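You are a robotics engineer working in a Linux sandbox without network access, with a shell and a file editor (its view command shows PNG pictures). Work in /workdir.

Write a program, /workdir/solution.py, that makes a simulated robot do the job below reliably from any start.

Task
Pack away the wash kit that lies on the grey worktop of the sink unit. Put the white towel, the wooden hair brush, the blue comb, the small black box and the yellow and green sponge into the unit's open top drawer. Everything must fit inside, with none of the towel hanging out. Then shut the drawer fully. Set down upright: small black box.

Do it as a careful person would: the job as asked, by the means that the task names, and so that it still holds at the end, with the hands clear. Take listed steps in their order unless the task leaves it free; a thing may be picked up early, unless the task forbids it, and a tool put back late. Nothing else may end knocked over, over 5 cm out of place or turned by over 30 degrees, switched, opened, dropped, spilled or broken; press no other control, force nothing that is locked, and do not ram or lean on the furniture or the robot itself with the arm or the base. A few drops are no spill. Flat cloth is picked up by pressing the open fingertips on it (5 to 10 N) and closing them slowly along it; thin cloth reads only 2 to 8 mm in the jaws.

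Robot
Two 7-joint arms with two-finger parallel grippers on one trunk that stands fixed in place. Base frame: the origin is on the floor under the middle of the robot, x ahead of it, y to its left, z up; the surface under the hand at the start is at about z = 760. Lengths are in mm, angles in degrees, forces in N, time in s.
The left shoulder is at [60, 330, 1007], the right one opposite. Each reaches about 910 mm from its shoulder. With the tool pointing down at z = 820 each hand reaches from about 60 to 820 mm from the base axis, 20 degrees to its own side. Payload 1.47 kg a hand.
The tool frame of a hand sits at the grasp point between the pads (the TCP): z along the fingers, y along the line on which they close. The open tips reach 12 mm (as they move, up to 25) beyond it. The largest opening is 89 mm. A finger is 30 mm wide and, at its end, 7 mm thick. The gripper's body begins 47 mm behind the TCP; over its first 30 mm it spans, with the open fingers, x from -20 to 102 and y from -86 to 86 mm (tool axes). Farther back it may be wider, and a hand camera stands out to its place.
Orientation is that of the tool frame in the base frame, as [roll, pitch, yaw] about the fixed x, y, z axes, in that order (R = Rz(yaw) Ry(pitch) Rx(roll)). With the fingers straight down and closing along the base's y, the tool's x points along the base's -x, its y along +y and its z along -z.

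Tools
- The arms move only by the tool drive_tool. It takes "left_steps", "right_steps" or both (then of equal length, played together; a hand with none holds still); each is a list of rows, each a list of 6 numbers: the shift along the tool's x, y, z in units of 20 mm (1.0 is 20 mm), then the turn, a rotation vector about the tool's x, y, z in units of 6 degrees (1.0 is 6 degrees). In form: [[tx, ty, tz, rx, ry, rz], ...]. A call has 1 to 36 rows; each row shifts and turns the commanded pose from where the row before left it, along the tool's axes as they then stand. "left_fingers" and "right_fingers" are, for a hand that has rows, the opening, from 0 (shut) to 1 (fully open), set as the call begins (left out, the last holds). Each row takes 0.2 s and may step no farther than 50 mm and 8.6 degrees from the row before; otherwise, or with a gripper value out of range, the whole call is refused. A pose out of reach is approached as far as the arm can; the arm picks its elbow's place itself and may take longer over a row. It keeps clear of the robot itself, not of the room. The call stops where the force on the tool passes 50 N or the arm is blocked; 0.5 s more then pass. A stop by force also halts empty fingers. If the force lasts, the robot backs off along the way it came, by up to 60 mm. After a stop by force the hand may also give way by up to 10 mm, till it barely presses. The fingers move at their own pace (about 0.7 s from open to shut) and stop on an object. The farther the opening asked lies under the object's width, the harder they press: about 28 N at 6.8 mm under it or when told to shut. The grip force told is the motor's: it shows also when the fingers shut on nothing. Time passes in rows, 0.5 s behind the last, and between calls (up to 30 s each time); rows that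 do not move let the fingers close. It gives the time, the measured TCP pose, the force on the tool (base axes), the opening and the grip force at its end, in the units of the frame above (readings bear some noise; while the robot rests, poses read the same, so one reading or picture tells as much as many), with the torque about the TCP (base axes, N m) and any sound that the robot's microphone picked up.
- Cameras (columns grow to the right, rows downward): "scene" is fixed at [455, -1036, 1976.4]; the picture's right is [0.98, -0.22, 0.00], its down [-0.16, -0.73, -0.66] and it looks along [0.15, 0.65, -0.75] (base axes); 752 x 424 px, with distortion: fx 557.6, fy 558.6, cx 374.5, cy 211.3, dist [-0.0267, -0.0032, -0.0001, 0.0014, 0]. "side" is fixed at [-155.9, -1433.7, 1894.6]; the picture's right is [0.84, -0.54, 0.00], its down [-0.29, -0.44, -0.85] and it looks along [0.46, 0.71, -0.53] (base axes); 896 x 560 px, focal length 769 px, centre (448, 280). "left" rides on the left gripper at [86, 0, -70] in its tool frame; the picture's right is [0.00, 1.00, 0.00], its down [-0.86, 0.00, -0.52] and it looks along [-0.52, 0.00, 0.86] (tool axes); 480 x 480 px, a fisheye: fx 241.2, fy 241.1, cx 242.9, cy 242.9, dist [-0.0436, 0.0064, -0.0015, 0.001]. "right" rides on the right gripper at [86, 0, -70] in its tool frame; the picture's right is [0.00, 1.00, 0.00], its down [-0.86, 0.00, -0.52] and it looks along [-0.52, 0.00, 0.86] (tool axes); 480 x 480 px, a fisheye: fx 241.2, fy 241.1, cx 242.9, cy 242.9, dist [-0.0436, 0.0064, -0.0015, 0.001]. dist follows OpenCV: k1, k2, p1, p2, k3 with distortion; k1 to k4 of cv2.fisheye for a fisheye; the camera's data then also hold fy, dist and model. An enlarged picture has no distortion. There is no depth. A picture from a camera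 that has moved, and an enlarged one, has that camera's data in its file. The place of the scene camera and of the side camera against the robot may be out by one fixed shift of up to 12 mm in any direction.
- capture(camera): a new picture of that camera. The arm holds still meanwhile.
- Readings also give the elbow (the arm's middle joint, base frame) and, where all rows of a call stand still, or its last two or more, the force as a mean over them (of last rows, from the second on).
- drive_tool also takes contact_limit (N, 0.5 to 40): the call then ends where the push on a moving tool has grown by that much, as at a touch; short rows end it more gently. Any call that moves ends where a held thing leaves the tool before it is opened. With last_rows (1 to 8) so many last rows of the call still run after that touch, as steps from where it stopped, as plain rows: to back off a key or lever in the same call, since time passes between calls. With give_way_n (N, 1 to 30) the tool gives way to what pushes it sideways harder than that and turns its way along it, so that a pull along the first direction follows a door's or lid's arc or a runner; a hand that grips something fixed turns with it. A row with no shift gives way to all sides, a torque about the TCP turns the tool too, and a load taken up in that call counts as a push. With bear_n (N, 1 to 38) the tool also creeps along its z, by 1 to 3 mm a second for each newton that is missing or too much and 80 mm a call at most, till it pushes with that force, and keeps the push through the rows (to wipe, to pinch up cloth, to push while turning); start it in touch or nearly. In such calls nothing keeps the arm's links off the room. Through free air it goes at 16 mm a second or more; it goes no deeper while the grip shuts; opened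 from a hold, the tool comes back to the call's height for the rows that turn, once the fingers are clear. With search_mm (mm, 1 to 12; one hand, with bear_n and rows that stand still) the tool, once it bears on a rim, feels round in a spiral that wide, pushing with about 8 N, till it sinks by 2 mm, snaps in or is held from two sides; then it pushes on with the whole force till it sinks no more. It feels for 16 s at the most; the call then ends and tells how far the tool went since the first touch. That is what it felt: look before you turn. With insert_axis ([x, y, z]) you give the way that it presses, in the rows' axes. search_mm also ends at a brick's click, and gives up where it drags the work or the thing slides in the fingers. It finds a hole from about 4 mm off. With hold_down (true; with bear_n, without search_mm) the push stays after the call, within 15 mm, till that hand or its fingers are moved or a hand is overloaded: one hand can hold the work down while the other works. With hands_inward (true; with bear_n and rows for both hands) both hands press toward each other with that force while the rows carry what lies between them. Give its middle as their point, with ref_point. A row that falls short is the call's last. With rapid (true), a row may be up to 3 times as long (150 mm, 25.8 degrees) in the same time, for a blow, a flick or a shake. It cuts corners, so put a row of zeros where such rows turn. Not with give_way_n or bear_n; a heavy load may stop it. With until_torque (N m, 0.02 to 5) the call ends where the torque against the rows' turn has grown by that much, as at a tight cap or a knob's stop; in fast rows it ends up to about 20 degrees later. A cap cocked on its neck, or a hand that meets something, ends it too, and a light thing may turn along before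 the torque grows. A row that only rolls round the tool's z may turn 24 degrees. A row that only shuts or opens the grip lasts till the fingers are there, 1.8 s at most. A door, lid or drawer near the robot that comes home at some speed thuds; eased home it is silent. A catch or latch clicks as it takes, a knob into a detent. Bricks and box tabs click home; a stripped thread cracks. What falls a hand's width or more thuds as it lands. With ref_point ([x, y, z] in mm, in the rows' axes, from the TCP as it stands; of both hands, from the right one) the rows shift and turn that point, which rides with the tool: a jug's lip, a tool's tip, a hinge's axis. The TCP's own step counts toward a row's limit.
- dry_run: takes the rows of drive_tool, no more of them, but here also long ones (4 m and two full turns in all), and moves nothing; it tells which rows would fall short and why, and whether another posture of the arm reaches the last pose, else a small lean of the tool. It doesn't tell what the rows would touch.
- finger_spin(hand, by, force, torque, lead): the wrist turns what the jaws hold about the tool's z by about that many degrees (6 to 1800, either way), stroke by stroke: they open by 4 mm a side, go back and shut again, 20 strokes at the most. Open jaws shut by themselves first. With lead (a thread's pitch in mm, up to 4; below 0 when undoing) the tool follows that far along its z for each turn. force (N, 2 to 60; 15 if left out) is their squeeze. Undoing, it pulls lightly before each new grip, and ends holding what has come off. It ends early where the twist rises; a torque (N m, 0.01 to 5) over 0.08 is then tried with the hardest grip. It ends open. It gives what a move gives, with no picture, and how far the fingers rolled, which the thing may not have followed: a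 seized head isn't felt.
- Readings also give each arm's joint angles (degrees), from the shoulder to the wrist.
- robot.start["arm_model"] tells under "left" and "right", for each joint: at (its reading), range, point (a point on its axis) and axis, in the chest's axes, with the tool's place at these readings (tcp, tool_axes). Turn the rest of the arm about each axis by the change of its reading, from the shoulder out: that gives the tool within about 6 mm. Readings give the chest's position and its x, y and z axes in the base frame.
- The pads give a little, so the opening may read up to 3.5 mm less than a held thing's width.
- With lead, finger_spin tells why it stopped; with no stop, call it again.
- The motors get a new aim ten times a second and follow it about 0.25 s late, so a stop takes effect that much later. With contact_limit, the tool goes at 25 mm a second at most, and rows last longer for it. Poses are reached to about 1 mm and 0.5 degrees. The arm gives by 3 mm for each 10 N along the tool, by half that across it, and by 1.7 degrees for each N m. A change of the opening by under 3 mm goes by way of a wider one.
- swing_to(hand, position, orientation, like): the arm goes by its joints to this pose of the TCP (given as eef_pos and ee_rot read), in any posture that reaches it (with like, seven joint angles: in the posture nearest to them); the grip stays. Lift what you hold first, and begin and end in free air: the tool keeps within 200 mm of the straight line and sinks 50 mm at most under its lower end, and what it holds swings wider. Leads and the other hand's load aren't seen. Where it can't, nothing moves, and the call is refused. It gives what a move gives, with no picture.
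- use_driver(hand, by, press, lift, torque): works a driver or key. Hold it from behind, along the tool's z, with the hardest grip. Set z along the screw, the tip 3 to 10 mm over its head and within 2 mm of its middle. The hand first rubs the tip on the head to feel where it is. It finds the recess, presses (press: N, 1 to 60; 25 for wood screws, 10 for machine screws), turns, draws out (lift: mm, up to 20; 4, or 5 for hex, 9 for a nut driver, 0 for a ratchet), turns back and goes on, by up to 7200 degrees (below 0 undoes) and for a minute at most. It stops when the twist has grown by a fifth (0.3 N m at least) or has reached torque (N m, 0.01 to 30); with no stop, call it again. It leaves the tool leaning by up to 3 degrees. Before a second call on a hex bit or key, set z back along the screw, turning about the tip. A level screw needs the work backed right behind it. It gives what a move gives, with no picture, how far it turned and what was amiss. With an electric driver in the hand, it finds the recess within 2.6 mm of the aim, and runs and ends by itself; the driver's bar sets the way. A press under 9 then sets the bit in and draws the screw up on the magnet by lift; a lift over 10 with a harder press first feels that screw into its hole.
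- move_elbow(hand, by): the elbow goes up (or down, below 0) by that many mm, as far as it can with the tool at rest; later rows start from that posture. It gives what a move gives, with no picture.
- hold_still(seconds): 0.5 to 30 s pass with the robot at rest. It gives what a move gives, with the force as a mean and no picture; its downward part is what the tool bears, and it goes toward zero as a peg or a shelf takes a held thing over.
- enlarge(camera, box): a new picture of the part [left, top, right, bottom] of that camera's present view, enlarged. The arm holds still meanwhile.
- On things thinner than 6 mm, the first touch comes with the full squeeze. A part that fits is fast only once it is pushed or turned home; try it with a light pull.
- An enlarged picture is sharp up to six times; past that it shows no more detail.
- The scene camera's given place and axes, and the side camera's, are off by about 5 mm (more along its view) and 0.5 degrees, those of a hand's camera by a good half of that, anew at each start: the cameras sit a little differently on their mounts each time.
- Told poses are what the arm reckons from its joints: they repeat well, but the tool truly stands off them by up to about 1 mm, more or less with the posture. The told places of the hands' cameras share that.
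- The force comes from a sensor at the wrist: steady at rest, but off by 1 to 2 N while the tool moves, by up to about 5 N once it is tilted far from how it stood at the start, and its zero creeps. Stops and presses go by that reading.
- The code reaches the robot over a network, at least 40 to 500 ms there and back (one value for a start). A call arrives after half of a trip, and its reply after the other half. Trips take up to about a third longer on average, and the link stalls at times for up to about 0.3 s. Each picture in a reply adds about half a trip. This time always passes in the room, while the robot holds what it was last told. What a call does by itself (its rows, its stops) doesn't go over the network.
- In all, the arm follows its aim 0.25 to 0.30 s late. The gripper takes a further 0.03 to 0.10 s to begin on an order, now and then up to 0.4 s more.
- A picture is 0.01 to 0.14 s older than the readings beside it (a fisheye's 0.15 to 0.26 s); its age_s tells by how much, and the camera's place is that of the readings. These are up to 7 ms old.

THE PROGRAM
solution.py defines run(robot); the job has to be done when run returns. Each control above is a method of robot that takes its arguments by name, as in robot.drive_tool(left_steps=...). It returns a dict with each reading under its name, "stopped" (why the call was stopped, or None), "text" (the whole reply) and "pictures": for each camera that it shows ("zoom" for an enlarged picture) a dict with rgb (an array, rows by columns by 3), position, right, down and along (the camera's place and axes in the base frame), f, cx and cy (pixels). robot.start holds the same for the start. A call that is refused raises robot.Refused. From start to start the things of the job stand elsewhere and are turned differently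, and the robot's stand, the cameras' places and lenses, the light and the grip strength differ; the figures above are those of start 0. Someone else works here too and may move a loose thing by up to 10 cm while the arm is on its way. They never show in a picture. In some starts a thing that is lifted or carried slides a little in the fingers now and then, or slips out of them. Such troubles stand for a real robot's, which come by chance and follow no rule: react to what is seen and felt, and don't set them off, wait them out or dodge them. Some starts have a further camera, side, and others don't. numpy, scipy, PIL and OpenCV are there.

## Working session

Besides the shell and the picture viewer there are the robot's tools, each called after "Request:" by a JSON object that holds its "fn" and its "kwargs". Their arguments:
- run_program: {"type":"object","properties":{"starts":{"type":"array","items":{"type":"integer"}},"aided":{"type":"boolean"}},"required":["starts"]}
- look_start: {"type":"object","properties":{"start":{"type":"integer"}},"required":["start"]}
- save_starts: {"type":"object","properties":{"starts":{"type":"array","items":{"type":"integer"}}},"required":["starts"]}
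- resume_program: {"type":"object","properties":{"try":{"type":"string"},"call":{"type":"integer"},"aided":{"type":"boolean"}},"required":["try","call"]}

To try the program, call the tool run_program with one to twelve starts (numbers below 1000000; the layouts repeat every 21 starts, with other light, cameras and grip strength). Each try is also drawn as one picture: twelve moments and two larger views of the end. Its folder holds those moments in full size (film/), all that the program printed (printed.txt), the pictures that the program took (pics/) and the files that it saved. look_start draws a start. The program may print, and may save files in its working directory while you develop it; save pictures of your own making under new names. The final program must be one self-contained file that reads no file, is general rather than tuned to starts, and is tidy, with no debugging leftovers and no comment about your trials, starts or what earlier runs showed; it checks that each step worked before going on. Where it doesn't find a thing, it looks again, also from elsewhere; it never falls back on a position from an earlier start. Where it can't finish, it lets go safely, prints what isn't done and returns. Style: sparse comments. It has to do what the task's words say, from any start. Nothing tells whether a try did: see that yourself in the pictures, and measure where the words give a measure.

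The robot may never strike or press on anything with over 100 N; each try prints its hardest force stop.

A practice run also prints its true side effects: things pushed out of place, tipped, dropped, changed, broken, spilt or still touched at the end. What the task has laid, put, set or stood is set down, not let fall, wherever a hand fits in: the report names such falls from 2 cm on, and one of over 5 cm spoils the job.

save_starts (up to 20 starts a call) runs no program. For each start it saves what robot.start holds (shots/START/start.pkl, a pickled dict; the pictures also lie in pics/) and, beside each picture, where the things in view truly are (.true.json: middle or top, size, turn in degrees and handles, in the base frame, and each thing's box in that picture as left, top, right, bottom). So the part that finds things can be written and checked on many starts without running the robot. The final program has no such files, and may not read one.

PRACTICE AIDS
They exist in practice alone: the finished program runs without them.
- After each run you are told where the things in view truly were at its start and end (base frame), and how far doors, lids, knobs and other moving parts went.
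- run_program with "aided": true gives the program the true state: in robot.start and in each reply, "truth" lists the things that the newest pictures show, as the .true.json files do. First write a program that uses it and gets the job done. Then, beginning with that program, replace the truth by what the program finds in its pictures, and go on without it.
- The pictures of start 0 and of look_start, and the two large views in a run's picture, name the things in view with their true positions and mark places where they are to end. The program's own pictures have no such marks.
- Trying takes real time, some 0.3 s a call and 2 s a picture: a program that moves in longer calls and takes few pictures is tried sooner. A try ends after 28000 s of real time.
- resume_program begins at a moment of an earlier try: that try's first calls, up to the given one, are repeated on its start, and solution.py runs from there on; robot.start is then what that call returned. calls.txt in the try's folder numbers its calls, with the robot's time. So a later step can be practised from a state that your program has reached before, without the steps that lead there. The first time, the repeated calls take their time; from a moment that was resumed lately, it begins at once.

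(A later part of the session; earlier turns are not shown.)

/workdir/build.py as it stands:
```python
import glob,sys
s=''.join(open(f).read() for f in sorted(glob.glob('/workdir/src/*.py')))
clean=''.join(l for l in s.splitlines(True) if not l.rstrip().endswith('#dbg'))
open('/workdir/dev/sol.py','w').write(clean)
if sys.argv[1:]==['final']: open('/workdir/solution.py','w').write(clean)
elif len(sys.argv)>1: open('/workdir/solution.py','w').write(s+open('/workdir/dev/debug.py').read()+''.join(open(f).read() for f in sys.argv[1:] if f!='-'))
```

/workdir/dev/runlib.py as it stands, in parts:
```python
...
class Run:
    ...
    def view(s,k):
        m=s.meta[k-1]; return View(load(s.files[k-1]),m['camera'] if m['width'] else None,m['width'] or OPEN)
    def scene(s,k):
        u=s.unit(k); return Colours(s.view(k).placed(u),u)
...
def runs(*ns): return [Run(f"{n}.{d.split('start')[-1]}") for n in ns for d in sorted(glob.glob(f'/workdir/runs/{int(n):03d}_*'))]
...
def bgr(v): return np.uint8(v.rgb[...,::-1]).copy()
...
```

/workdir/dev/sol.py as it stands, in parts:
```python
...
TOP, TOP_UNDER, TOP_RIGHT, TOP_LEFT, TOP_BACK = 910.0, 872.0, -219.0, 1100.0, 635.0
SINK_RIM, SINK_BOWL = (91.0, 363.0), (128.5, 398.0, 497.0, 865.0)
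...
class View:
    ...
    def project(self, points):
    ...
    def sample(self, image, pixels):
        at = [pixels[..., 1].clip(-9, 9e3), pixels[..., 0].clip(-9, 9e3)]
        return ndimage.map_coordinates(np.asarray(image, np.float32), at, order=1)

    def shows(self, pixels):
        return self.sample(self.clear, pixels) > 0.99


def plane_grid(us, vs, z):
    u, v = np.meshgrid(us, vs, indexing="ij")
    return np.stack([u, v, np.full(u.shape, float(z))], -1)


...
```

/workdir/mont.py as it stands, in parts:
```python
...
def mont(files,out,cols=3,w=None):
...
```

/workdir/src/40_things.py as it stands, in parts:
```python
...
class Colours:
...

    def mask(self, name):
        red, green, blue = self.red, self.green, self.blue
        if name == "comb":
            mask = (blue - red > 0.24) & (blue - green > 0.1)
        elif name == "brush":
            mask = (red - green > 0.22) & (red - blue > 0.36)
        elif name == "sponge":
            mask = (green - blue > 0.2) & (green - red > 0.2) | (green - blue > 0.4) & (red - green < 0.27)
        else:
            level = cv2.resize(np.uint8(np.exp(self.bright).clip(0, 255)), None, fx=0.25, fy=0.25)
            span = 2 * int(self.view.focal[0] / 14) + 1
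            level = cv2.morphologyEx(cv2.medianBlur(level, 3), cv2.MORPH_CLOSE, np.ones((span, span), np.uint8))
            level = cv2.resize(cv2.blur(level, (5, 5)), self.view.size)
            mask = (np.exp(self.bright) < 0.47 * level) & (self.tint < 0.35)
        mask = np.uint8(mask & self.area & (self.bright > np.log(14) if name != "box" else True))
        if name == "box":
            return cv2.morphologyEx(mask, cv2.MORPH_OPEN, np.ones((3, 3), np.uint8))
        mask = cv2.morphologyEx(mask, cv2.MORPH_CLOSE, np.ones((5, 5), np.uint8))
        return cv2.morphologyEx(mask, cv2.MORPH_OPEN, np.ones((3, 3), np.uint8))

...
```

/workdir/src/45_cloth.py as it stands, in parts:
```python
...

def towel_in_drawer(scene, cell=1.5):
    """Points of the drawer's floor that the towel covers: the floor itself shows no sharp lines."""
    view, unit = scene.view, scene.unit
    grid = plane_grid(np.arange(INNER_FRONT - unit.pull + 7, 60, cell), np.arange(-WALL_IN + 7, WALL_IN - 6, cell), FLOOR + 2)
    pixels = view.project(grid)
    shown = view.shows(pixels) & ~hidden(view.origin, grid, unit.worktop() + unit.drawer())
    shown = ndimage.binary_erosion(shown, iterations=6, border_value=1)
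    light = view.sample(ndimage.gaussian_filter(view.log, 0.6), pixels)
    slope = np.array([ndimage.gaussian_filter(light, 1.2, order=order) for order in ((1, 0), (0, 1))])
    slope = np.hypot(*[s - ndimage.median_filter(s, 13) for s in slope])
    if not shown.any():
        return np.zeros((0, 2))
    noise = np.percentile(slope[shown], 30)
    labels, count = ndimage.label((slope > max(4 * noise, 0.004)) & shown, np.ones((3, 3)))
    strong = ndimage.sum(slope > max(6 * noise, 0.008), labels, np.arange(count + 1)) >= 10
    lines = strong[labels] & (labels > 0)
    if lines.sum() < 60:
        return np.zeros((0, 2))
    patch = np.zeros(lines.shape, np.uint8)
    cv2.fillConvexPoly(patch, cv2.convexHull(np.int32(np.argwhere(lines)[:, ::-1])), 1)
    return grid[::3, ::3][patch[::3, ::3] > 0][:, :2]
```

```bash
cd /workdir && cat src/70_job.py dev/debug.py dev/runlib.py dev/v4.py dev/v1.py
```

```text
NAMES = {"towel": "the towel", "brush": "the hair brush", "comb": "the comb", "box": "the black box", "sponge": "the sponge"}


class Job:
    def __init__(self, robot):
        self.arms = Arms(robot)
        self.plan = Planner(self.arms)
        self.hand, self.packed, self.shut = None, set(), False
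        self.towel = np.zeros((0, 2))

    def reach(self, hand, pose, width=OPEN):
        """Bring the empty hand to the pose, with the other one out of the way."""
        if self.hand not in (None, hand):
            self.park(self.hand)
        self.hand = hand
        route = self.plan.route(hand, pose, max(width, self.arms.width(hand)))
        log("reach", hand, pose, route and len(route))  #dbg
        if route:
            self.arms.go(hand, route, width=width)
        return bool(route)

    def park(self, hand):
        route = self.plan.route(hand, self.plan.park(hand), OPEN)
        log("park", hand, route and len(route))  #dbg
        if not route:
            raise Trouble(f"no way to draw back the {hand} arm")
        self.arms.go(hand, route)

    def look_from(self, target, distance, turn=0.0):
        for hand in self.plan.hands:
            for pose in itertools.islice(self.plan.viewpoints(hand, np.array(target, float), distance, turn), 4):
                if self.reach(hand, pose):
                    return self.arms.picture(hand)
        raise Trouble("no place to look from")

    def scene(self, view):
        return Colours(view.placed(self.arms.unit), self.arms.unit)

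    def note(self, scene):
        """Update what is known of the things from this picture; gives those that it shows."""
        things, seen = self.plan.things, {}
        for name in SIZES:
            thing, old = scene.find(name, things.values()), things.get(name)
            if thing and thing.error < 4.8:
                seen[name] = thing
                if not old or thing.error < old.error + 0.5 or np.linalg.norm(thing.place - old.place) > 6 * thing.error:
                    things[name] = thing
        log_seen(self, seen)  #dbg
        return seen

    def find_unit(self):
        robot = self.arms.robot
        views = [View(picture, name if name in SHOULDER else None) for name, picture in robot.start["pictures"].items()]
        for _ in range(3):
            for guess in unit_guesses(views):
                unit, agree, share = fit_unit([view for view in views if view.hand], guess)
                log("unit", [unit.x, unit.y, unit.yaw, unit.pull], agree, share * 100)  #dbg
                if share > 0.7 and agree > 50:
                    self.arms.set_unit(unit)
                    return views
            for hand, way in (("left", -1), ("right", 1)):
                self.arms.drive(hand, [[0, 0, 0, 0, 0, way]] * 8 + [[0] * 6] * 2)
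                views.append(self.arms.picture(hand))
        raise Trouble("the sink unit was not found")

    def survey(self):
        views = self.find_unit()
        self.plan.jug = find_jug([self.scene(view) for view in views])[0]
        self.park(self.plan.hands[1])
        spots = [(self.drawer_middle(), 390, 0), ((220, 200, TOP), 380, 25), ((280, -60, TOP), 380, -25)]
        views += [self.look_from(*spot) for spot in spots]
        unit, agree, share = fit_unit([view for view in views if view.hand], self.arms.unit, (8, 5, 4))
        log("unit", [unit.x, unit.y, unit.yaw, unit.pull], agree, share * 100, unit.mounts[self.hand] * 10)  #dbg
        self.arms.set_unit(unit)
        scenes = [self.scene(view) for view in views]
        self.plan.jug = find_jug(scenes)[0]
        log("jug", self.plan.jug, find_jug(scenes)[1] * 1000, [find_jug([s])[0] for s in scenes[-2:]])  #dbg
        for scene in scenes[-3:]:
            self.note(scene)
        self.towel = towel_on_worktop(scenes[-1])

    def drawer_middle(self):
        return (INNER_FRONT - self.arms.unit.pull) / 2, 0, FLOOR + 20

    def search(self, name):
        """Look for a thing from one place after another."""
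        spots = [((180, 120, TOP), 360, 0), (self.drawer_middle(), 330, 0), ((300, 220, TOP), 280, -25), ((280, -60, TOP), 300, 25),
                 ((90, 250, TOP), 260, 25), ((90, -60, TOP), 260, -25), (self.drawer_middle(), 300, 45)]
        for spot in spots:
            if name in self.note(self.scene(self.look_from(*spot))):
                return self.plan.things[name]
        return None

    def close_look(self, hand, thing):
        """The thing as the hand's camera sees it from where it is, or None."""
        view = self.arms.picture(hand)
        seen = self.note(self.scene(view)).get(thing.name)
        if thing.name == "box":
            middle = (seen or thing).world(np.array([0, 0, 20]))
            col, row = view.placed(self.arms.unit).project(middle).clip(80, np.array(view.size) - 81).astype(int).tolist()
            seen = self.note(self.scene(self.arms.picture(hand, [col - 80, row - 80, col + 80, row + 80]))).get("box", seen)
        if seen:
            self.plan.things[thing.name] = seen
        return seen

    def lower(self, hand, pose, beyond, limit):
        """Go straight down to the pose and a little beyond, until something is touched; gives the height over the pose."""
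        stopped = None
        if self.arms.aim[hand][2] > pose[2] + 14:
            stopped = self.arms.move(hand, [raised(pose, 12)], step=5, contact_limit=limit)
        if not stopped:
            stopped = self.arms.move(hand, [raised(pose, -beyond)], step=2.5, contact_limit=limit)
        log("lower", self.arms.aim[hand][2] - pose[2], self.arms.force(hand), self.arms.width(hand), (stopped or "")[:70])  #dbg
        return self.arms.aim[hand][2] - pose[2], bool(stopped)

    def back_off(self, hand, move):
        self.arms.fingers(hand, move.opening)
        self.arms.go(hand, [move.hover])

    def approach(self, move):
        """Bring the open fingers down round the thing; false if they meet something on the way."""
        hand, near = move.hand, move.grasp + (move.hover - move.grasp) * 0.14
        self.arms.go(hand, [move.hover], width=move.opening)
        if self.arms.move(hand, [near], step=5, contact_limit=4):
            log("approach stopped", self.arms.aim[hand] - move.grasp, self.arms.force(hand))  #dbg
            return False
        return True

    def pinch(self, move):
        hand = move.hand
        if not self.approach(move) and self.arms.aim[hand][2] > move.grasp[2] + 70:
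            return False
        self.lower(hand, np.r_[self.arms.aim[hand][:2], move.grasp[2:]], 10, 3)
        self.arms.fingers(hand, move.opening, 3, bear_n=7)
        for width in (49, 36, 22, 9, 0):
            self.arms.fingers(hand, width, 2, bear_n=7)
        self.arms.fingers(hand, 0, 2)
        log("pinched", self.arms.measured(hand), self.arms.width(hand) * 10, self.arms.force(hand))  #dbg
        return 1.2 < self.arms.width(hand) < 24

    def carry_towel(self, move):
        hand = move.hand
        self.arms.aim[hand] = self.arms.measured(hand)
        stopped = self.arms.move(hand, move.path[:3], step=22)
        if not stopped and self.arms.width(hand) > 1.2:
            self.arms.fingers(hand, None, 4)
            stopped = self.arms.move(hand, move.path[3:], step=18)
        log("towel carried", self.arms.measured(hand), self.arms.width(hand) * 10, self.arms.force(hand), stopped)  #dbg
        self.arms.fingers(hand, 44)
        if self.arms.aim[hand][2] < TOP:
            self.arms.go(hand, [move.path[3], raised(move.path[3], 70)], step=25)

    def move_towel(self, points, base):
        hand = self.plan.hands[0]
        for move in itertools.islice(self.plan.pinches(hand, points, base), 6):
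            if self.reach(hand, move.hover, move.opening):
                break
        else:
            raise Trouble("the towel is out of reach")
        log("pinch", move.grasp, move.path[1])  #dbg
        if base == TOP:
            seen = towel_on_worktop(self.scene(self.arms.picture(hand)))
            pads = in_space(move.grasp, np.array([[-8, y * move.opening / 2, 20] for y in (-1, 0, 1)]))[0, :, :2]
            log("towel near", len(seen) * 9 / 1000, len(seen) and cKDTree(seen).query(pads)[0])  #dbg
            if not len(seen) or cKDTree(seen).query(pads)[0].max() > 6:
                return
        if self.pinch(move):
            self.carry_towel(move)
        else:
            self.back_off(hand, move)

    def tuck_towel(self):
        """Push the towel to the drawer's rear, to leave bare floor for the rest; false if it isn't in the drawer."""
        found = False
        for stroke in range(5):
            self.look_from(self.drawer_middle(), 390)
            heap = self.plan.heap = towel_in_drawer(self.scene(self.arms.picture(self.hand, [110, 110, 370, 370])))
            log("heap", len(heap) * 20 / 1000, len(heap) and [heap.min(0), heap.max(0)])  #dbg
            found |= len(heap) > 0
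            ahead = heap[heap[:, 0] < -68]
            if len(ahead) < 12 or stroke == 4:
                break
            way = self.plan.tuck(self.hand, (ahead[:, 0].min() - 15, np.average(ahead[:, 1], weights=-60 - ahead[:, 0])), 56)
            if not way or not self.reach(self.hand, way[0], 56):
                break
            above, steps, back = way
            self.arms.go(self.hand, [raised(steps[0], 70)])
            if self.lower(self.hand, steps[0], 0, 4)[0] < 10:
                stopped = self.arms.move(self.hand, steps[[2, 4, 6]], step=10)
                log("tucked", self.arms.measured(self.hand), self.arms.force(self.hand), stopped)  #dbg
                self.arms.go(self.hand, [back])
            self.arms.go(self.hand, [raised(self.arms.aim[self.hand], 120)])
        return found

    def pack_towel(self):
        for attempt in range(6):
            if len(self.towel):
                self.move_towel(self.towel, TOP)
            middle = self.towel.mean(0) if len(self.towel) else (200, 100 * (-1) ** attempt)
            self.towel = towel_on_worktop(self.scene(self.look_from((*np.multiply(middle, 0.8), TOP), 400)))
            log("towel left", len(self.towel) * 9 / 1000)  #dbg
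            if not len(self.towel) and self.tuck_towel():
                return True
        return False

    def grip(self, move, thing):
        """Close on the thing; false if it isn't there or isn't held as planned."""
        hand, arms = move.hand, self.arms
        if not self.approach(move):
            return False
        if thing.name == "comb":
            arms.go(hand, [raised(move.grasp, 4)])
            height, touched = self.lower(hand, raised(move.grasp, -3), 6, 3)
            if not touched or height > 3:
                return False
            arms.go(hand, [raised(arms.aim[hand], tip_drop(move.width, move.grasp[4]) - tip_drop(move.opening, move.grasp[4]))])
        elif arms.move(hand, [move.grasp], step=4, contact_limit=4):
            return False
        if not self.scene(arms.picture(hand)).confirms(thing):
            log("not confirmed")  #dbg
            return False
        arms.fingers(hand, move.width - 16 if thing.name == "sponge" else 0)
        log("grip", thing.name, arms.measured(hand) - move.grasp, arms.width(hand), arms.reading[hand + "_gripper_force"], arms.force(hand))  #dbg
        return self.holds(move, thing)

    def holds(self, move, thing):
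        width, force = self.arms.width(move.hand), self.arms.reading[move.hand + "_gripper_force"]
        return force > 2 and (thing.name == "sponge" or -7 < width - move.width < 14)

    def set_down(self, move, thing):
        """Carry the thing to its goal and let go once it rests there; false if it was lost or found no rest."""
        hand, arms, goal = move.hand, self.arms, move.path[-1]
        over = [raised(goal, PANEL_TOP + 12 - FLOOR)] if move.goal.in_drawer else []
        stopped = arms.move(hand, move.path[:1], step=12) or arms.move(hand, move.path[1:-1] + over, step=25)
        log("carried", arms.measured(hand), arms.width(hand), arms.reading[hand + "_gripper_force"], arms.force(hand), stopped)  #dbg
        height = np.inf
        if self.holds(move, thing):
            for limit in (5, 12):
                height, touched = self.lower(hand, goal, 8, limit)
                if height < 12:
                    break
        held = self.holds(move, thing)
        arms.fingers(hand, min(move.width + RELEASE, OPEN))
        arms.go(hand, [self.plan.lifted(hand, arms.aim[hand], 100 if arms.aim[hand][2] < TOP + 60 else 30)], step=20)
        return held and height < 20

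    def pack(self, name):
        things, fetched = self.plan.things, False
        for _ in range(9):
            thing = things.get(name) or self.search(name)
            move = thing and self.plan.move_for(thing, not fetched)
            if not move or not self.reach(move.hand, move.hover, move.opening):
                log("no move", name)  #dbg
                return False
            seen = self.close_look(move.hand, thing)
            if not seen:
                del things[name]
                continue
            move = self.plan.move_for(seen, not fetched)
            if not move or np.linalg.norm(seen.place - thing.place) > 30 or not self.reach(move.hand, move.hover, move.opening):
                continue
            log("move", name, move.grasp, move.opening, move.path[-1])  #dbg
            if not self.grip(move, seen):
                self.back_off(move.hand, move)
                continue
            rested = self.set_down(move, seen)
            things[name] = move.goal
            seen = self.close_look(move.hand, move.goal)
            if not seen:
                del things[name]
            elif rested and seen.in_drawer and (seen.upright or name != "box"):
                return True
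            fetched |= rested
        return False

    def push_drawer(self):
        """One stroke on the drawer's front; true once it has met its stop."""
        arms, unit = self.arms, self.arms.unit
        options = ((hand, pose, stroke) for hand in self.plan.hands for pose, stroke in self.plan.pushes(hand)[:12])
        for hand, pose, stroke in options:
            before, end = pose - [30, 0, 0, 0, 0, 0], pose + [stroke, 0, 0, 0, 0, 0]
            route = self.plan.route(hand, before, OPEN / 2)
            if route and arms.feasible(hand, route + [end]) and self.reach(hand, before, 0):
                break
        else:
            raise Trouble("no way to push the drawer")
        log("push", hand, pose, stroke, arms.reading[hand + "_joint angles"])  #dbg
        home = pose[0] + unit.pull
        stopped = arms.move(hand, [np.r_[min(end[0], home - 15), end[1:]]], step=5, contact_limit=28)
        log("pushed", arms.measured(hand), arms.force(hand), stopped)  #dbg
        if not stopped and end[0] > home:
            stopped = arms.move(hand, [end], step=2, contact_limit=14)
        unit.pull = min(unit.pull, home - arms.measured(hand)[0])
        log("pushed", unit.pull * 10, arms.force(hand), arms.reading["text"][-300:])  #dbg
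        arms.go(hand, [arms.aim[hand] - [55, 0, 0, 0, 0, 0]], step=20)
        return bool(stopped) and unit.pull < 6

    def work(self):
        self.survey()
        if self.pack_towel():
            self.packed.add("towel")
        for name in list(SIZES) * 2:
            if name not in self.packed and self.pack(name):
                self.packed.add(name)
        if len(self.packed) == len(NAMES):
            self.plan.things.clear()
            self.shut = any(self.push_drawer() for _ in range(4))
        self.park(self.hand)


def run(robot):
    job = Job(robot)
    log_start(job)  #dbg
    try:
        job.work()
    except (Trouble, robot.Refused) as trouble:
        print("Stopped:", trouble)
    missing = [f"{words} is not packed" for name, words in NAMES.items() if name not in job.packed]
    missing += [] if job.shut else ["the drawer is not shut"]
    print("Not done: " + "; ".join(missing) if missing else "The wash kit is packed and the drawer is shut.")


import pickle as _pickle
_JOB = None
def _fmt(x):
    if isinstance(x, (float, np.floating)): return "%.0f" % x if abs(x) >= 10 else "%.1f" % x
    if isinstance(x, (list, tuple, np.ndarray)): return "(" + " ".join(_fmt(y) for y in x) + ")"
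    return str(x)
def log(*a):
    print("%5.1f" % _JOB.arms.reading.get("clock", 0), *map(_fmt, a), file=open("log.txt", "a"))
_PICS = []
def log_start(job):
    global _JOB
    _JOB = job
    take = job.arms.picture
    def picture(camera, box=None):
        view = take(camera, box)
        u = job.arms.unit
        _PICS.append(dict(camera=camera, width=job.arms.width(camera) if camera in SHOULDER else None, clock=job.arms.reading.get("clock"),
                          unit=u and (u.x, u.y, u.yaw, u.pull, u.mounts), truth=getattr(job.arms, "shot", {}).get("truth")))
        _pickle.dump(_PICS, open("pics.pkl", "wb"))
        return view
    job.arms.picture = picture
_NAMES = {'brush': 'wooden hair brush', 'comb': 'comb', 'box': 'small black box', 'sponge': 'sponge'}
def log_seen(job, seen):
    T = {t["name"]: t for t in getattr(job.arms, "shot", {}).get("truth") or []}
    out = []
    for n, f in seen.items():
        s = "%s%s%s e%.1f" % (n, _fmt([*f.place, f.yaw]), "" if f.upright else "!", f.error)
        t = T.get(_NAMES[n])
        if t:
            c = job.arms.unit.point(t["centre"])
            if n == "sponge":
                k = np.array(t["corners"])[:, :2]; y = bearing(max((k[1] - k[0], k[2] - k[1]), key=np.linalg.norm))
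            else: y = t["yaw"] + (90 if n == "box" else 0)
            y -= job.arms.unit.yaw
            d = f.place - c[:2] - (45.5 * heading(y) if n == "brush" else 0)
            s += " d(%.0f %.0f %.0f)" % (*d, wrap(f.yaw - y, {"brush": 360, "box": 90}.get(n, 180)))
        out.append(s)
    log("seen#%d" % len(_PICS), " | ".join(out))
from sol import *
import pickle,glob,sys,re
from camlib import load
sys.path.append('/workdir'); from mont import mont
NAMES={'brush':'wooden hair brush','comb':'comb','box':'small black box','sponge':'sponge'}
class Run:
    def __init__(s,n):
        n=str(n).split('.'); s.dir=glob.glob(f'/workdir/runs/{int(n[0]):03d}_start'+(n[1] if n[1:] else '*'))[0]
        s.start=int(s.dir.split('start')[-1]); s.name=f'{n[0]}.{s.start}'
        s.meta=pickle.load(open(s.dir+'/pics.pkl','rb'))
        s.files=[f for f in sorted(glob.glob(s.dir+'/pics/*.png')) if not f.split('/')[-1].startswith('000')]
    def __len__(s): return min(len(s.meta),len(s.files))
    def unit(s,k):
        return Unit(*s.meta[max(k-1,min(3,len(s.meta)-1))]['unit'])
    def view(s,k):
        m=s.meta[k-1]; return View(load(s.files[k-1]),m['camera'] if m['width'] else None,m['width'] or OPEN)
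    def scene(s,k):
        u=s.unit(k); return Colours(s.view(k).placed(u),u)
    def true(s,k,n):
        T={t['name']:t for t in s.meta[k-1]['truth'] or []}; t=T.get(NAMES[n]); unit=s.unit(k)
        if not t: return None
        c=unit.point(t['centre'])
        if n=='sponge':
            q=np.array(t['corners'])[:,:2]; y=bearing(max((q[1]-q[0],q[2]-q[1]),key=np.linalg.norm))
        else: y=t['yaw']+(90 if n=='box' else 0)
        y-=unit.yaw
        return c[:2]+(45.5*heading(y) if n=='brush' else 0),y,c[2]
def runs(*ns): return [Run(f"{n}.{d.split('start')[-1]}") for n in ns for d in sorted(glob.glob(f'/workdir/runs/{int(n):03d}_*'))]
def start_views(R): return [View(load(f),c if (c:=f.split('_')[-1][:-4]) in SHOULDER else None) for f in sorted(glob.glob(R.dir+'/pics/000_*.png'))]
def bgr(v): return np.uint8(v.rgb[...,::-1]).copy()
if __name__=='__main__':
    R=Run(sys.argv[1]); ks=[int(k) for k in sys.argv[3:]]; ims=[]
    for k in ks:
        im=cv2.resize(bgr(R.view(k)),(480,480),interpolation=cv2.INTER_AREA); cv2.putText(im,str(k),(3,16),0,.6,(0,0,255),2); ims.append(im)
    mont(ims,'/workdir/pics/m.png',int(sys.argv[2]))
from runlib import *
for name in sys.argv[1].split(','):
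  for R in (runs(name) if '.' not in name else [Run(name)]):
    for k in (map(int,sys.argv[2:]) if sys.argv[2:] else range(1,len(R)+1)):
        if k>len(R): continue
        sc=R.scene(k); o=f'{R.name:5s} {k:2d}{"z" if not sc.view.model else " "}'; F=[]
        for n in NAMES:
            f=sc.find(n,F); t=R.true(k,n)
            if f: F.append(f)
            if t:
                c=np.r_[t[0],t[2]]; vis=sc.view.shows(sc.view.project(c)[None])[0]; dist=np.linalg.norm(c-sc.view.origin)
            if f and t: o+=' | %s %3.0f %3.0f y%3.0f e%.1f%s d%3.0f'%(n,*(f.place-t[0]),wrap(f.yaw-t[1],{'brush':360,'box':90}.get(n,180)),f.error,' ' if f.upright else '!',dist)
            elif f: o+=' | %s ?(%3.0f %3.0f) e%.1f     '%(n,*f.place,f.error)
            elif t and vis: o+=f' | {n} MISSED d{dist:3.0f}'+' '*11
            else: o+=' | '+' '*(len(n)+23)
        print(o.rstrip(' |'))
from runlib import *
R=Run(6); ims=[]
def over(sc,pts,z):
    im=bgr(sc.view)
    if len(pts):
        for x,y in np.int32(sc.view.project(np.c_[pts,np.full(len(pts),z)]))[::3]:
            if 0<=x<480 and 0<=y<480: im[y,x]=(0,0,255)
    return im
for k in (2,3,4,5,6):
    sc=R.scene(k); p=towel_on_worktop(sc); print(k,len(p)*9e-3); ims.append(over(sc,p,TOP+3))
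sc=R.scene(9); view=sc.view; unit=sc.unit; cell=1.5
grid = plane_grid(np.arange(INNER_FRONT - unit.pull -10, 60, cell), np.arange(-WALL_IN -10, WALL_IN +10, cell), FLOOR + 2)
px=view.project(grid)
def show(a,lo,hi): return cv2.cvtColor(cv2.resize(np.uint8(np.clip((a-lo)/(hi-lo),0,1)*255),(480,480)),cv2.COLOR_GRAY2BGR)
L=view.log
ims.append(show(view.sample(L,px),4.4,5.5))
hp=ndimage.gaussian_filter(L,0.6)-ndimage.gaussian_filter(L,1.5)
e=ndimage.median_filter(np.abs(hp),9); print(np.percentile(e,[10,30,50,70]))
ims.append(show(view.sample(e,px),0,0.01))
ims.append(show(view.sample(ndimage.gaussian_filter(sc.red-sc.blue,2),px),-0.06,0.06))
ims.append(show(view.sample(ndimage.gaussian_laplace(L,1.5),px),-0.01,0.01))
mont(ims,'../pics/m.png',3)
```

```bash
cd /workdir/dev && ls ../runs ../runs/006_start2 && cat ../runs/006_start2/log.txt 2>/dev/null | head -5; python3 ../build.py && python3 runlib.py 6 4 2 3 4 5 6 7 8 9 && cat t_unit.py
```

```text
../runs:
003_start0
004_start0
005_start0
006_start2
007_start0
007_start11
007_start13
007_start19
007_start3
007_start8

../runs/006_start2:
calls.txt
film
film.png
pics
pics.pkl
printed.txt
solution.py
from sol import *
import pickle,time,sys
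from camlib import frame
for i in range(int(sys.argv[1]),int(sys.argv[2])):
    s=pickle.load(open(f'../shots/{i}/start.pkl','rb')); h,M=frame(i); o=h+M[:,0]*345.6; yaw=bearing(M[:,0])
    t=time.time()
    V=[View(p,c if c in SHOULDER else None) for c,p in s['pictures'].items() if c!='side' or i%2]
    G=unit_guesses(V); t1=time.time()-t
    H=[v for v in V if v.hand]
    F=[fit_unit(H,g) for g in G[:3]]
    print(i,'%.1f %.1f'%(t1,time.time()-t),'guess',np.round([G[0].x-o[0],G[0].y-o[1],G[0].yaw-yaw]),[(np.round([u.x-o[0],u.y-o[1],u.yaw-yaw,u.pull],1).tolist(),a,round(f,2)) for u,a,f in F],flush=True)
```

View /workdir/pics/m.png

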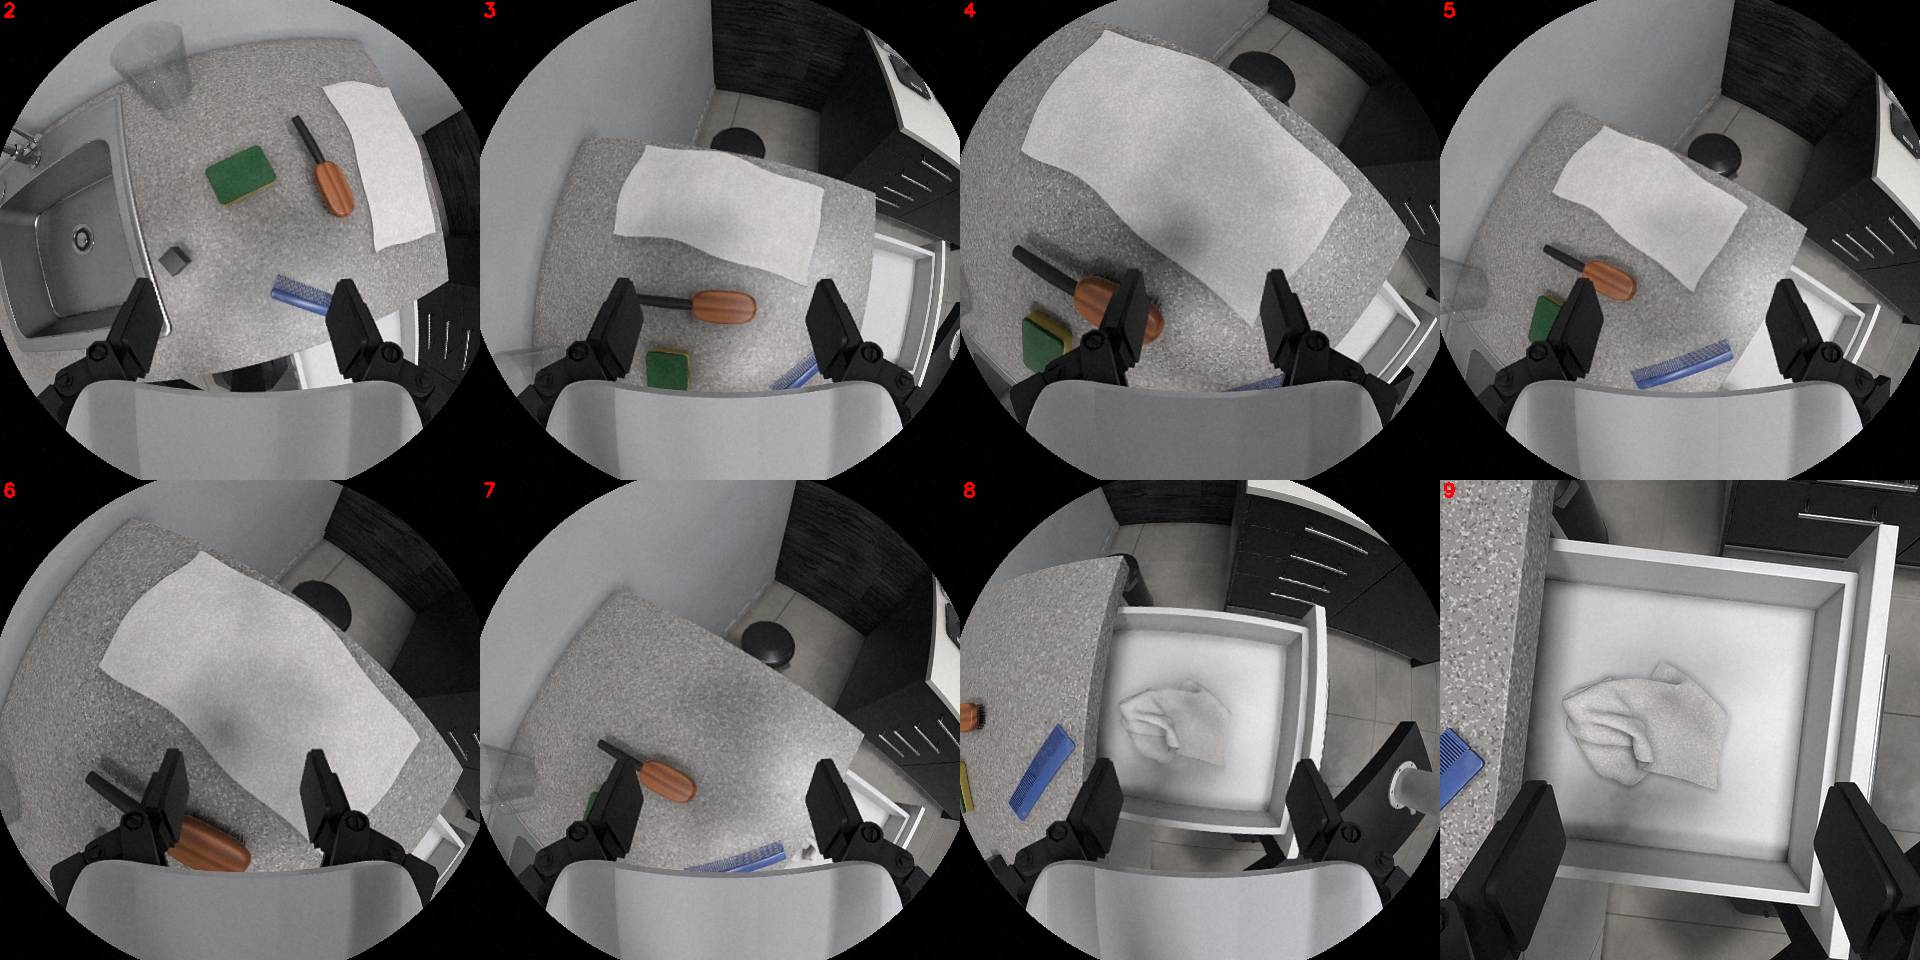

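```bash
cd /workdir/dev && cat > v1.py <<'EOF'
from runlib import *
def show(a,lo,hi,size=(300,330)): return cv2.cvtColor(cv2.resize(np.uint8(np.clip((a[::-1,::-1]-lo)/(hi-lo),0,1)*255),size),cv2.COLOR_GRAY2BGR)
ims=[]
cases=[('6',k) for k in (2,3,4,5,6,7)]
for r,k in cases:
    sc=Run(r).scene(k); view=sc.view; cell=3.0
    grid = plane_grid(np.arange(8, TOP_BACK - 25, cell), np.arange(TOP_RIGHT + 5, SINK_RIM[1] - 5, cell), TOP + 3)
    pixels = view.project(grid); shown = view.shows(pixels)
    nearest = ndimage.distance_transform_edt(~shown, return_distances=False, return_indices=True)
    light = ndimage.median_filter(view.sample(sc.bright, pixels)[tuple(nearest)], 5)
    slopes = [np.diff(light, axis=k, append=np.take(light, [-1], k)) for k in (0, 1)]
    sharp = np.hypot(*[ndimage.gaussian_filter(s, 1.0) for s in slopes]) > 0.025
    sharp = ndimage.binary_dilation(sharp, iterations=1)
    source = sum(np.diff(s * sharp, axis=k, prepend=0) for k, s in enumerate(slopes))
    waves = [2 * np.cos(np.pi * np.arange(n) / n) - 2 for n in light.shape]
    albedo = fft.idctn(fft.dctn(source) / (waves[0][:, None] + waves[1] - 1e-5))
    albedo -= np.percentile(albedo[shown], 40)
    L=view.log
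    hp=np.abs(ndimage.gaussian_filter(L,0.7)-ndimage.gaussian_filter(L,2.0))
    e=ndimage.median_filter(hp,11)
    ims+= [show(light*shown,4.3,5.5),show(albedo*shown,-0.2,0.6),show(view.sample(e,pixels)*shown,0,0.03)]
mont(ims,'../pics/m.png',6)
EOF
python3 v1.py
```

```text
(no output)
```

View /workdir/pics/m.png

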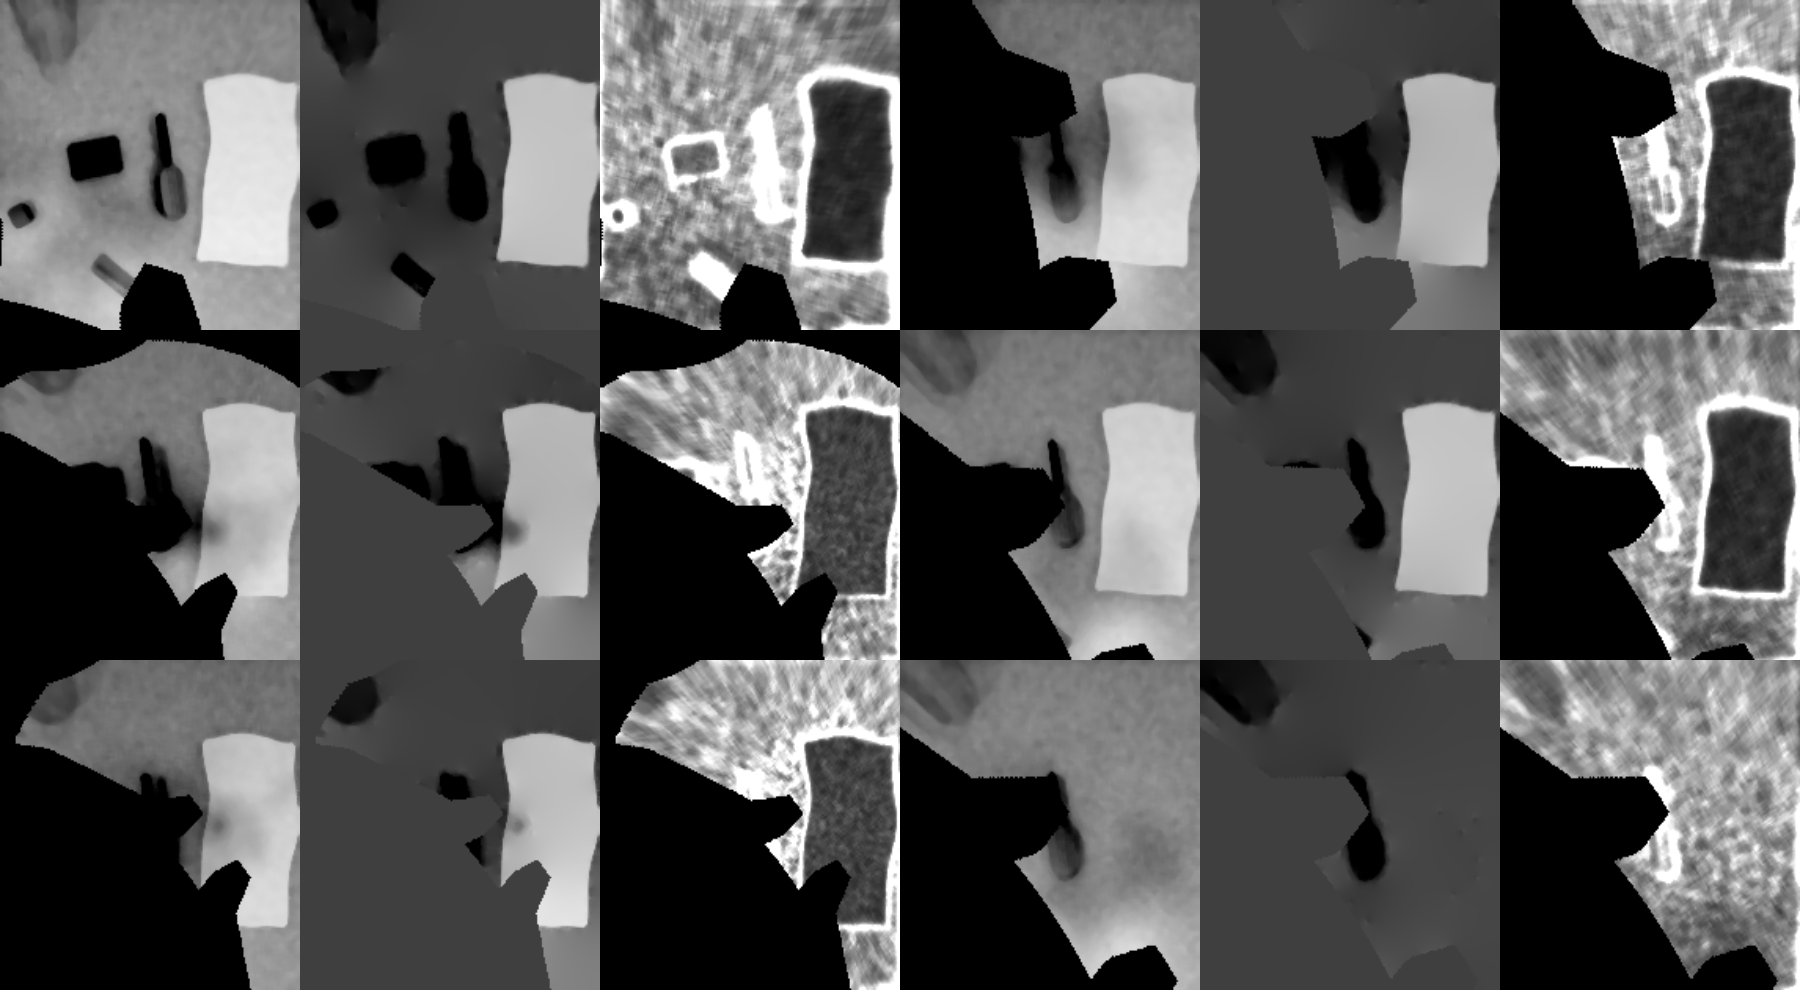

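```bash
cd /workdir/dev && python3 - <<'EOF'
import re
p='/workdir/src/45_cloth.py'
s=open(p).read()
new='''

def largest_part(mask):
    labels, count = ndimage.label(mask)
    return labels == 1 + np.argmax(np.bincount(labels.ravel())[1:]) if count else mask


def towel_on_worktop(scene, cell=3.0):
    """Points of the worktop that the towel covers: a smooth patch that is bright once soft shadows and sheen are taken out."""
    view = scene.view
    grid = plane_grid(np.arange(8, TOP_BACK - 25, cell), np.arange(TOP_RIGHT + 5, SINK_RIM[1] - 5, cell), TOP + 3)
    pixels = view.project(grid)
    shown = view.shows(pixels)
    if shown.mean() < 0.1:
        return np.zeros((0, 2))
    nearest = ndimage.distance_transform_edt(~shown, return_distances=False, return_indices=True)
    light = ndimage.median_filter(view.sample(scene.bright, pixels)[tuple(nearest)], 5)
    slopes = [np.diff(light, axis=k, append=np.take(light, [-1], k)) for k in (0, 1)]
    sharp = np.hypot(*[ndimage.gaussian_filter(s, 1.0) for s in slopes]) > 0.025
    sharp = ndimage.binary_dilation(sharp, iterations=1)
    source = sum(np.diff(s * sharp, axis=k, prepend=0) for k, s in enumerate(slopes))
    waves = [2 * np.cos(np.pi * np.arange(n) / n) - 2 for n in light.shape]
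    albedo = fft.idctn(fft.dctn(source) / (waves[0][:, None] + waves[1] - 1e-5))
    albedo -= np.percentile(albedo[shown], 30)
    pale = shown & (view.sample(scene.tint, pixels) < 0.15)
    bright = ndimage.binary_opening(pale & (albedo > 0.15), iterations=2)
    if not bright.any():
        return np.zeros((0, 2))
    grain = view.sample(scene.grain(0.7, 2.0, 11), pixels)
    sure = bright & (grain < 0.55 * np.median(grain[shown & ~bright]))
    if sure.sum() * cell ** 2 < 2500:
        sure = bright & (albedo > 0.26)
    sure = ndimage.binary_opening(sure, iterations=3)
    patch = ndimage.binary_dilation(sure, np.ones((3, 3)), iterations=4, mask=bright) | ndimage.binary_propagation(sure, mask=pale & (albedo > 0.3))
    patch = largest_part(ndimage.binary_fill_holes(ndimage.binary_closing(patch, iterations=2)))
    return grid[patch][:, :2] if patch.sum() * cell ** 2 > 2500 else np.zeros((0, 2))

'''
i=s.index('\ndef towel_in_drawer')
open(p,'w').write(new+s[i:])
p='/workdir/src/40_things.py'
s=open(p).read()
s=s.replace('''    def mask(self, name):
''','''    def grain(self, fine, coarse, span):
        """How rough the picture is round each pixel; single edges hardly count."""
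        detail = np.abs(ndimage.gaussian_filter(self.view.log, fine) - ndimage.gaussian_filter(self.view.log, coarse))
        return cv2.medianBlur(np.uint8((detail * 4000).clip(0, 255)), span) / 4000

    def mask(self, name):
''')
open(p,'w').write(s)
EOF
python3 ../build.py; cat > v1.py <<'EOF'
from runlib import *
def over(sc,pts,z,label):
    im=bgr(sc.view)
    if len(pts):
        for x,y in np.int32(sc.view.project(np.c_[pts,np.full(len(pts),z)]))[::3]:
            if 0<=x<480 and 0<=y<480: im[y,x]=(0,0,255)
    im=cv2.resize(im[:400],(384,320),interpolation=cv2.INTER_AREA); cv2.putText(im,label,(3,16),0,.55,(0,255,255),2)
    return im
ims=[]
cases=[(Run(6),k) for k in (2,3,4,5,6,7)]+[(R,k) for R in runs(7) for k in (2,3,4)]
for R,k in cases:
    sc=R.scene(k); p=towel_on_worktop(sc); ims.append(over(sc,p,TOP+3,'%s/%d %.0f'%(R.name,k,len(p)*9e-3)))
mont(ims,'../pics/m.png',6)
EOF
python3 v1.py
```

```text
(no output)
```

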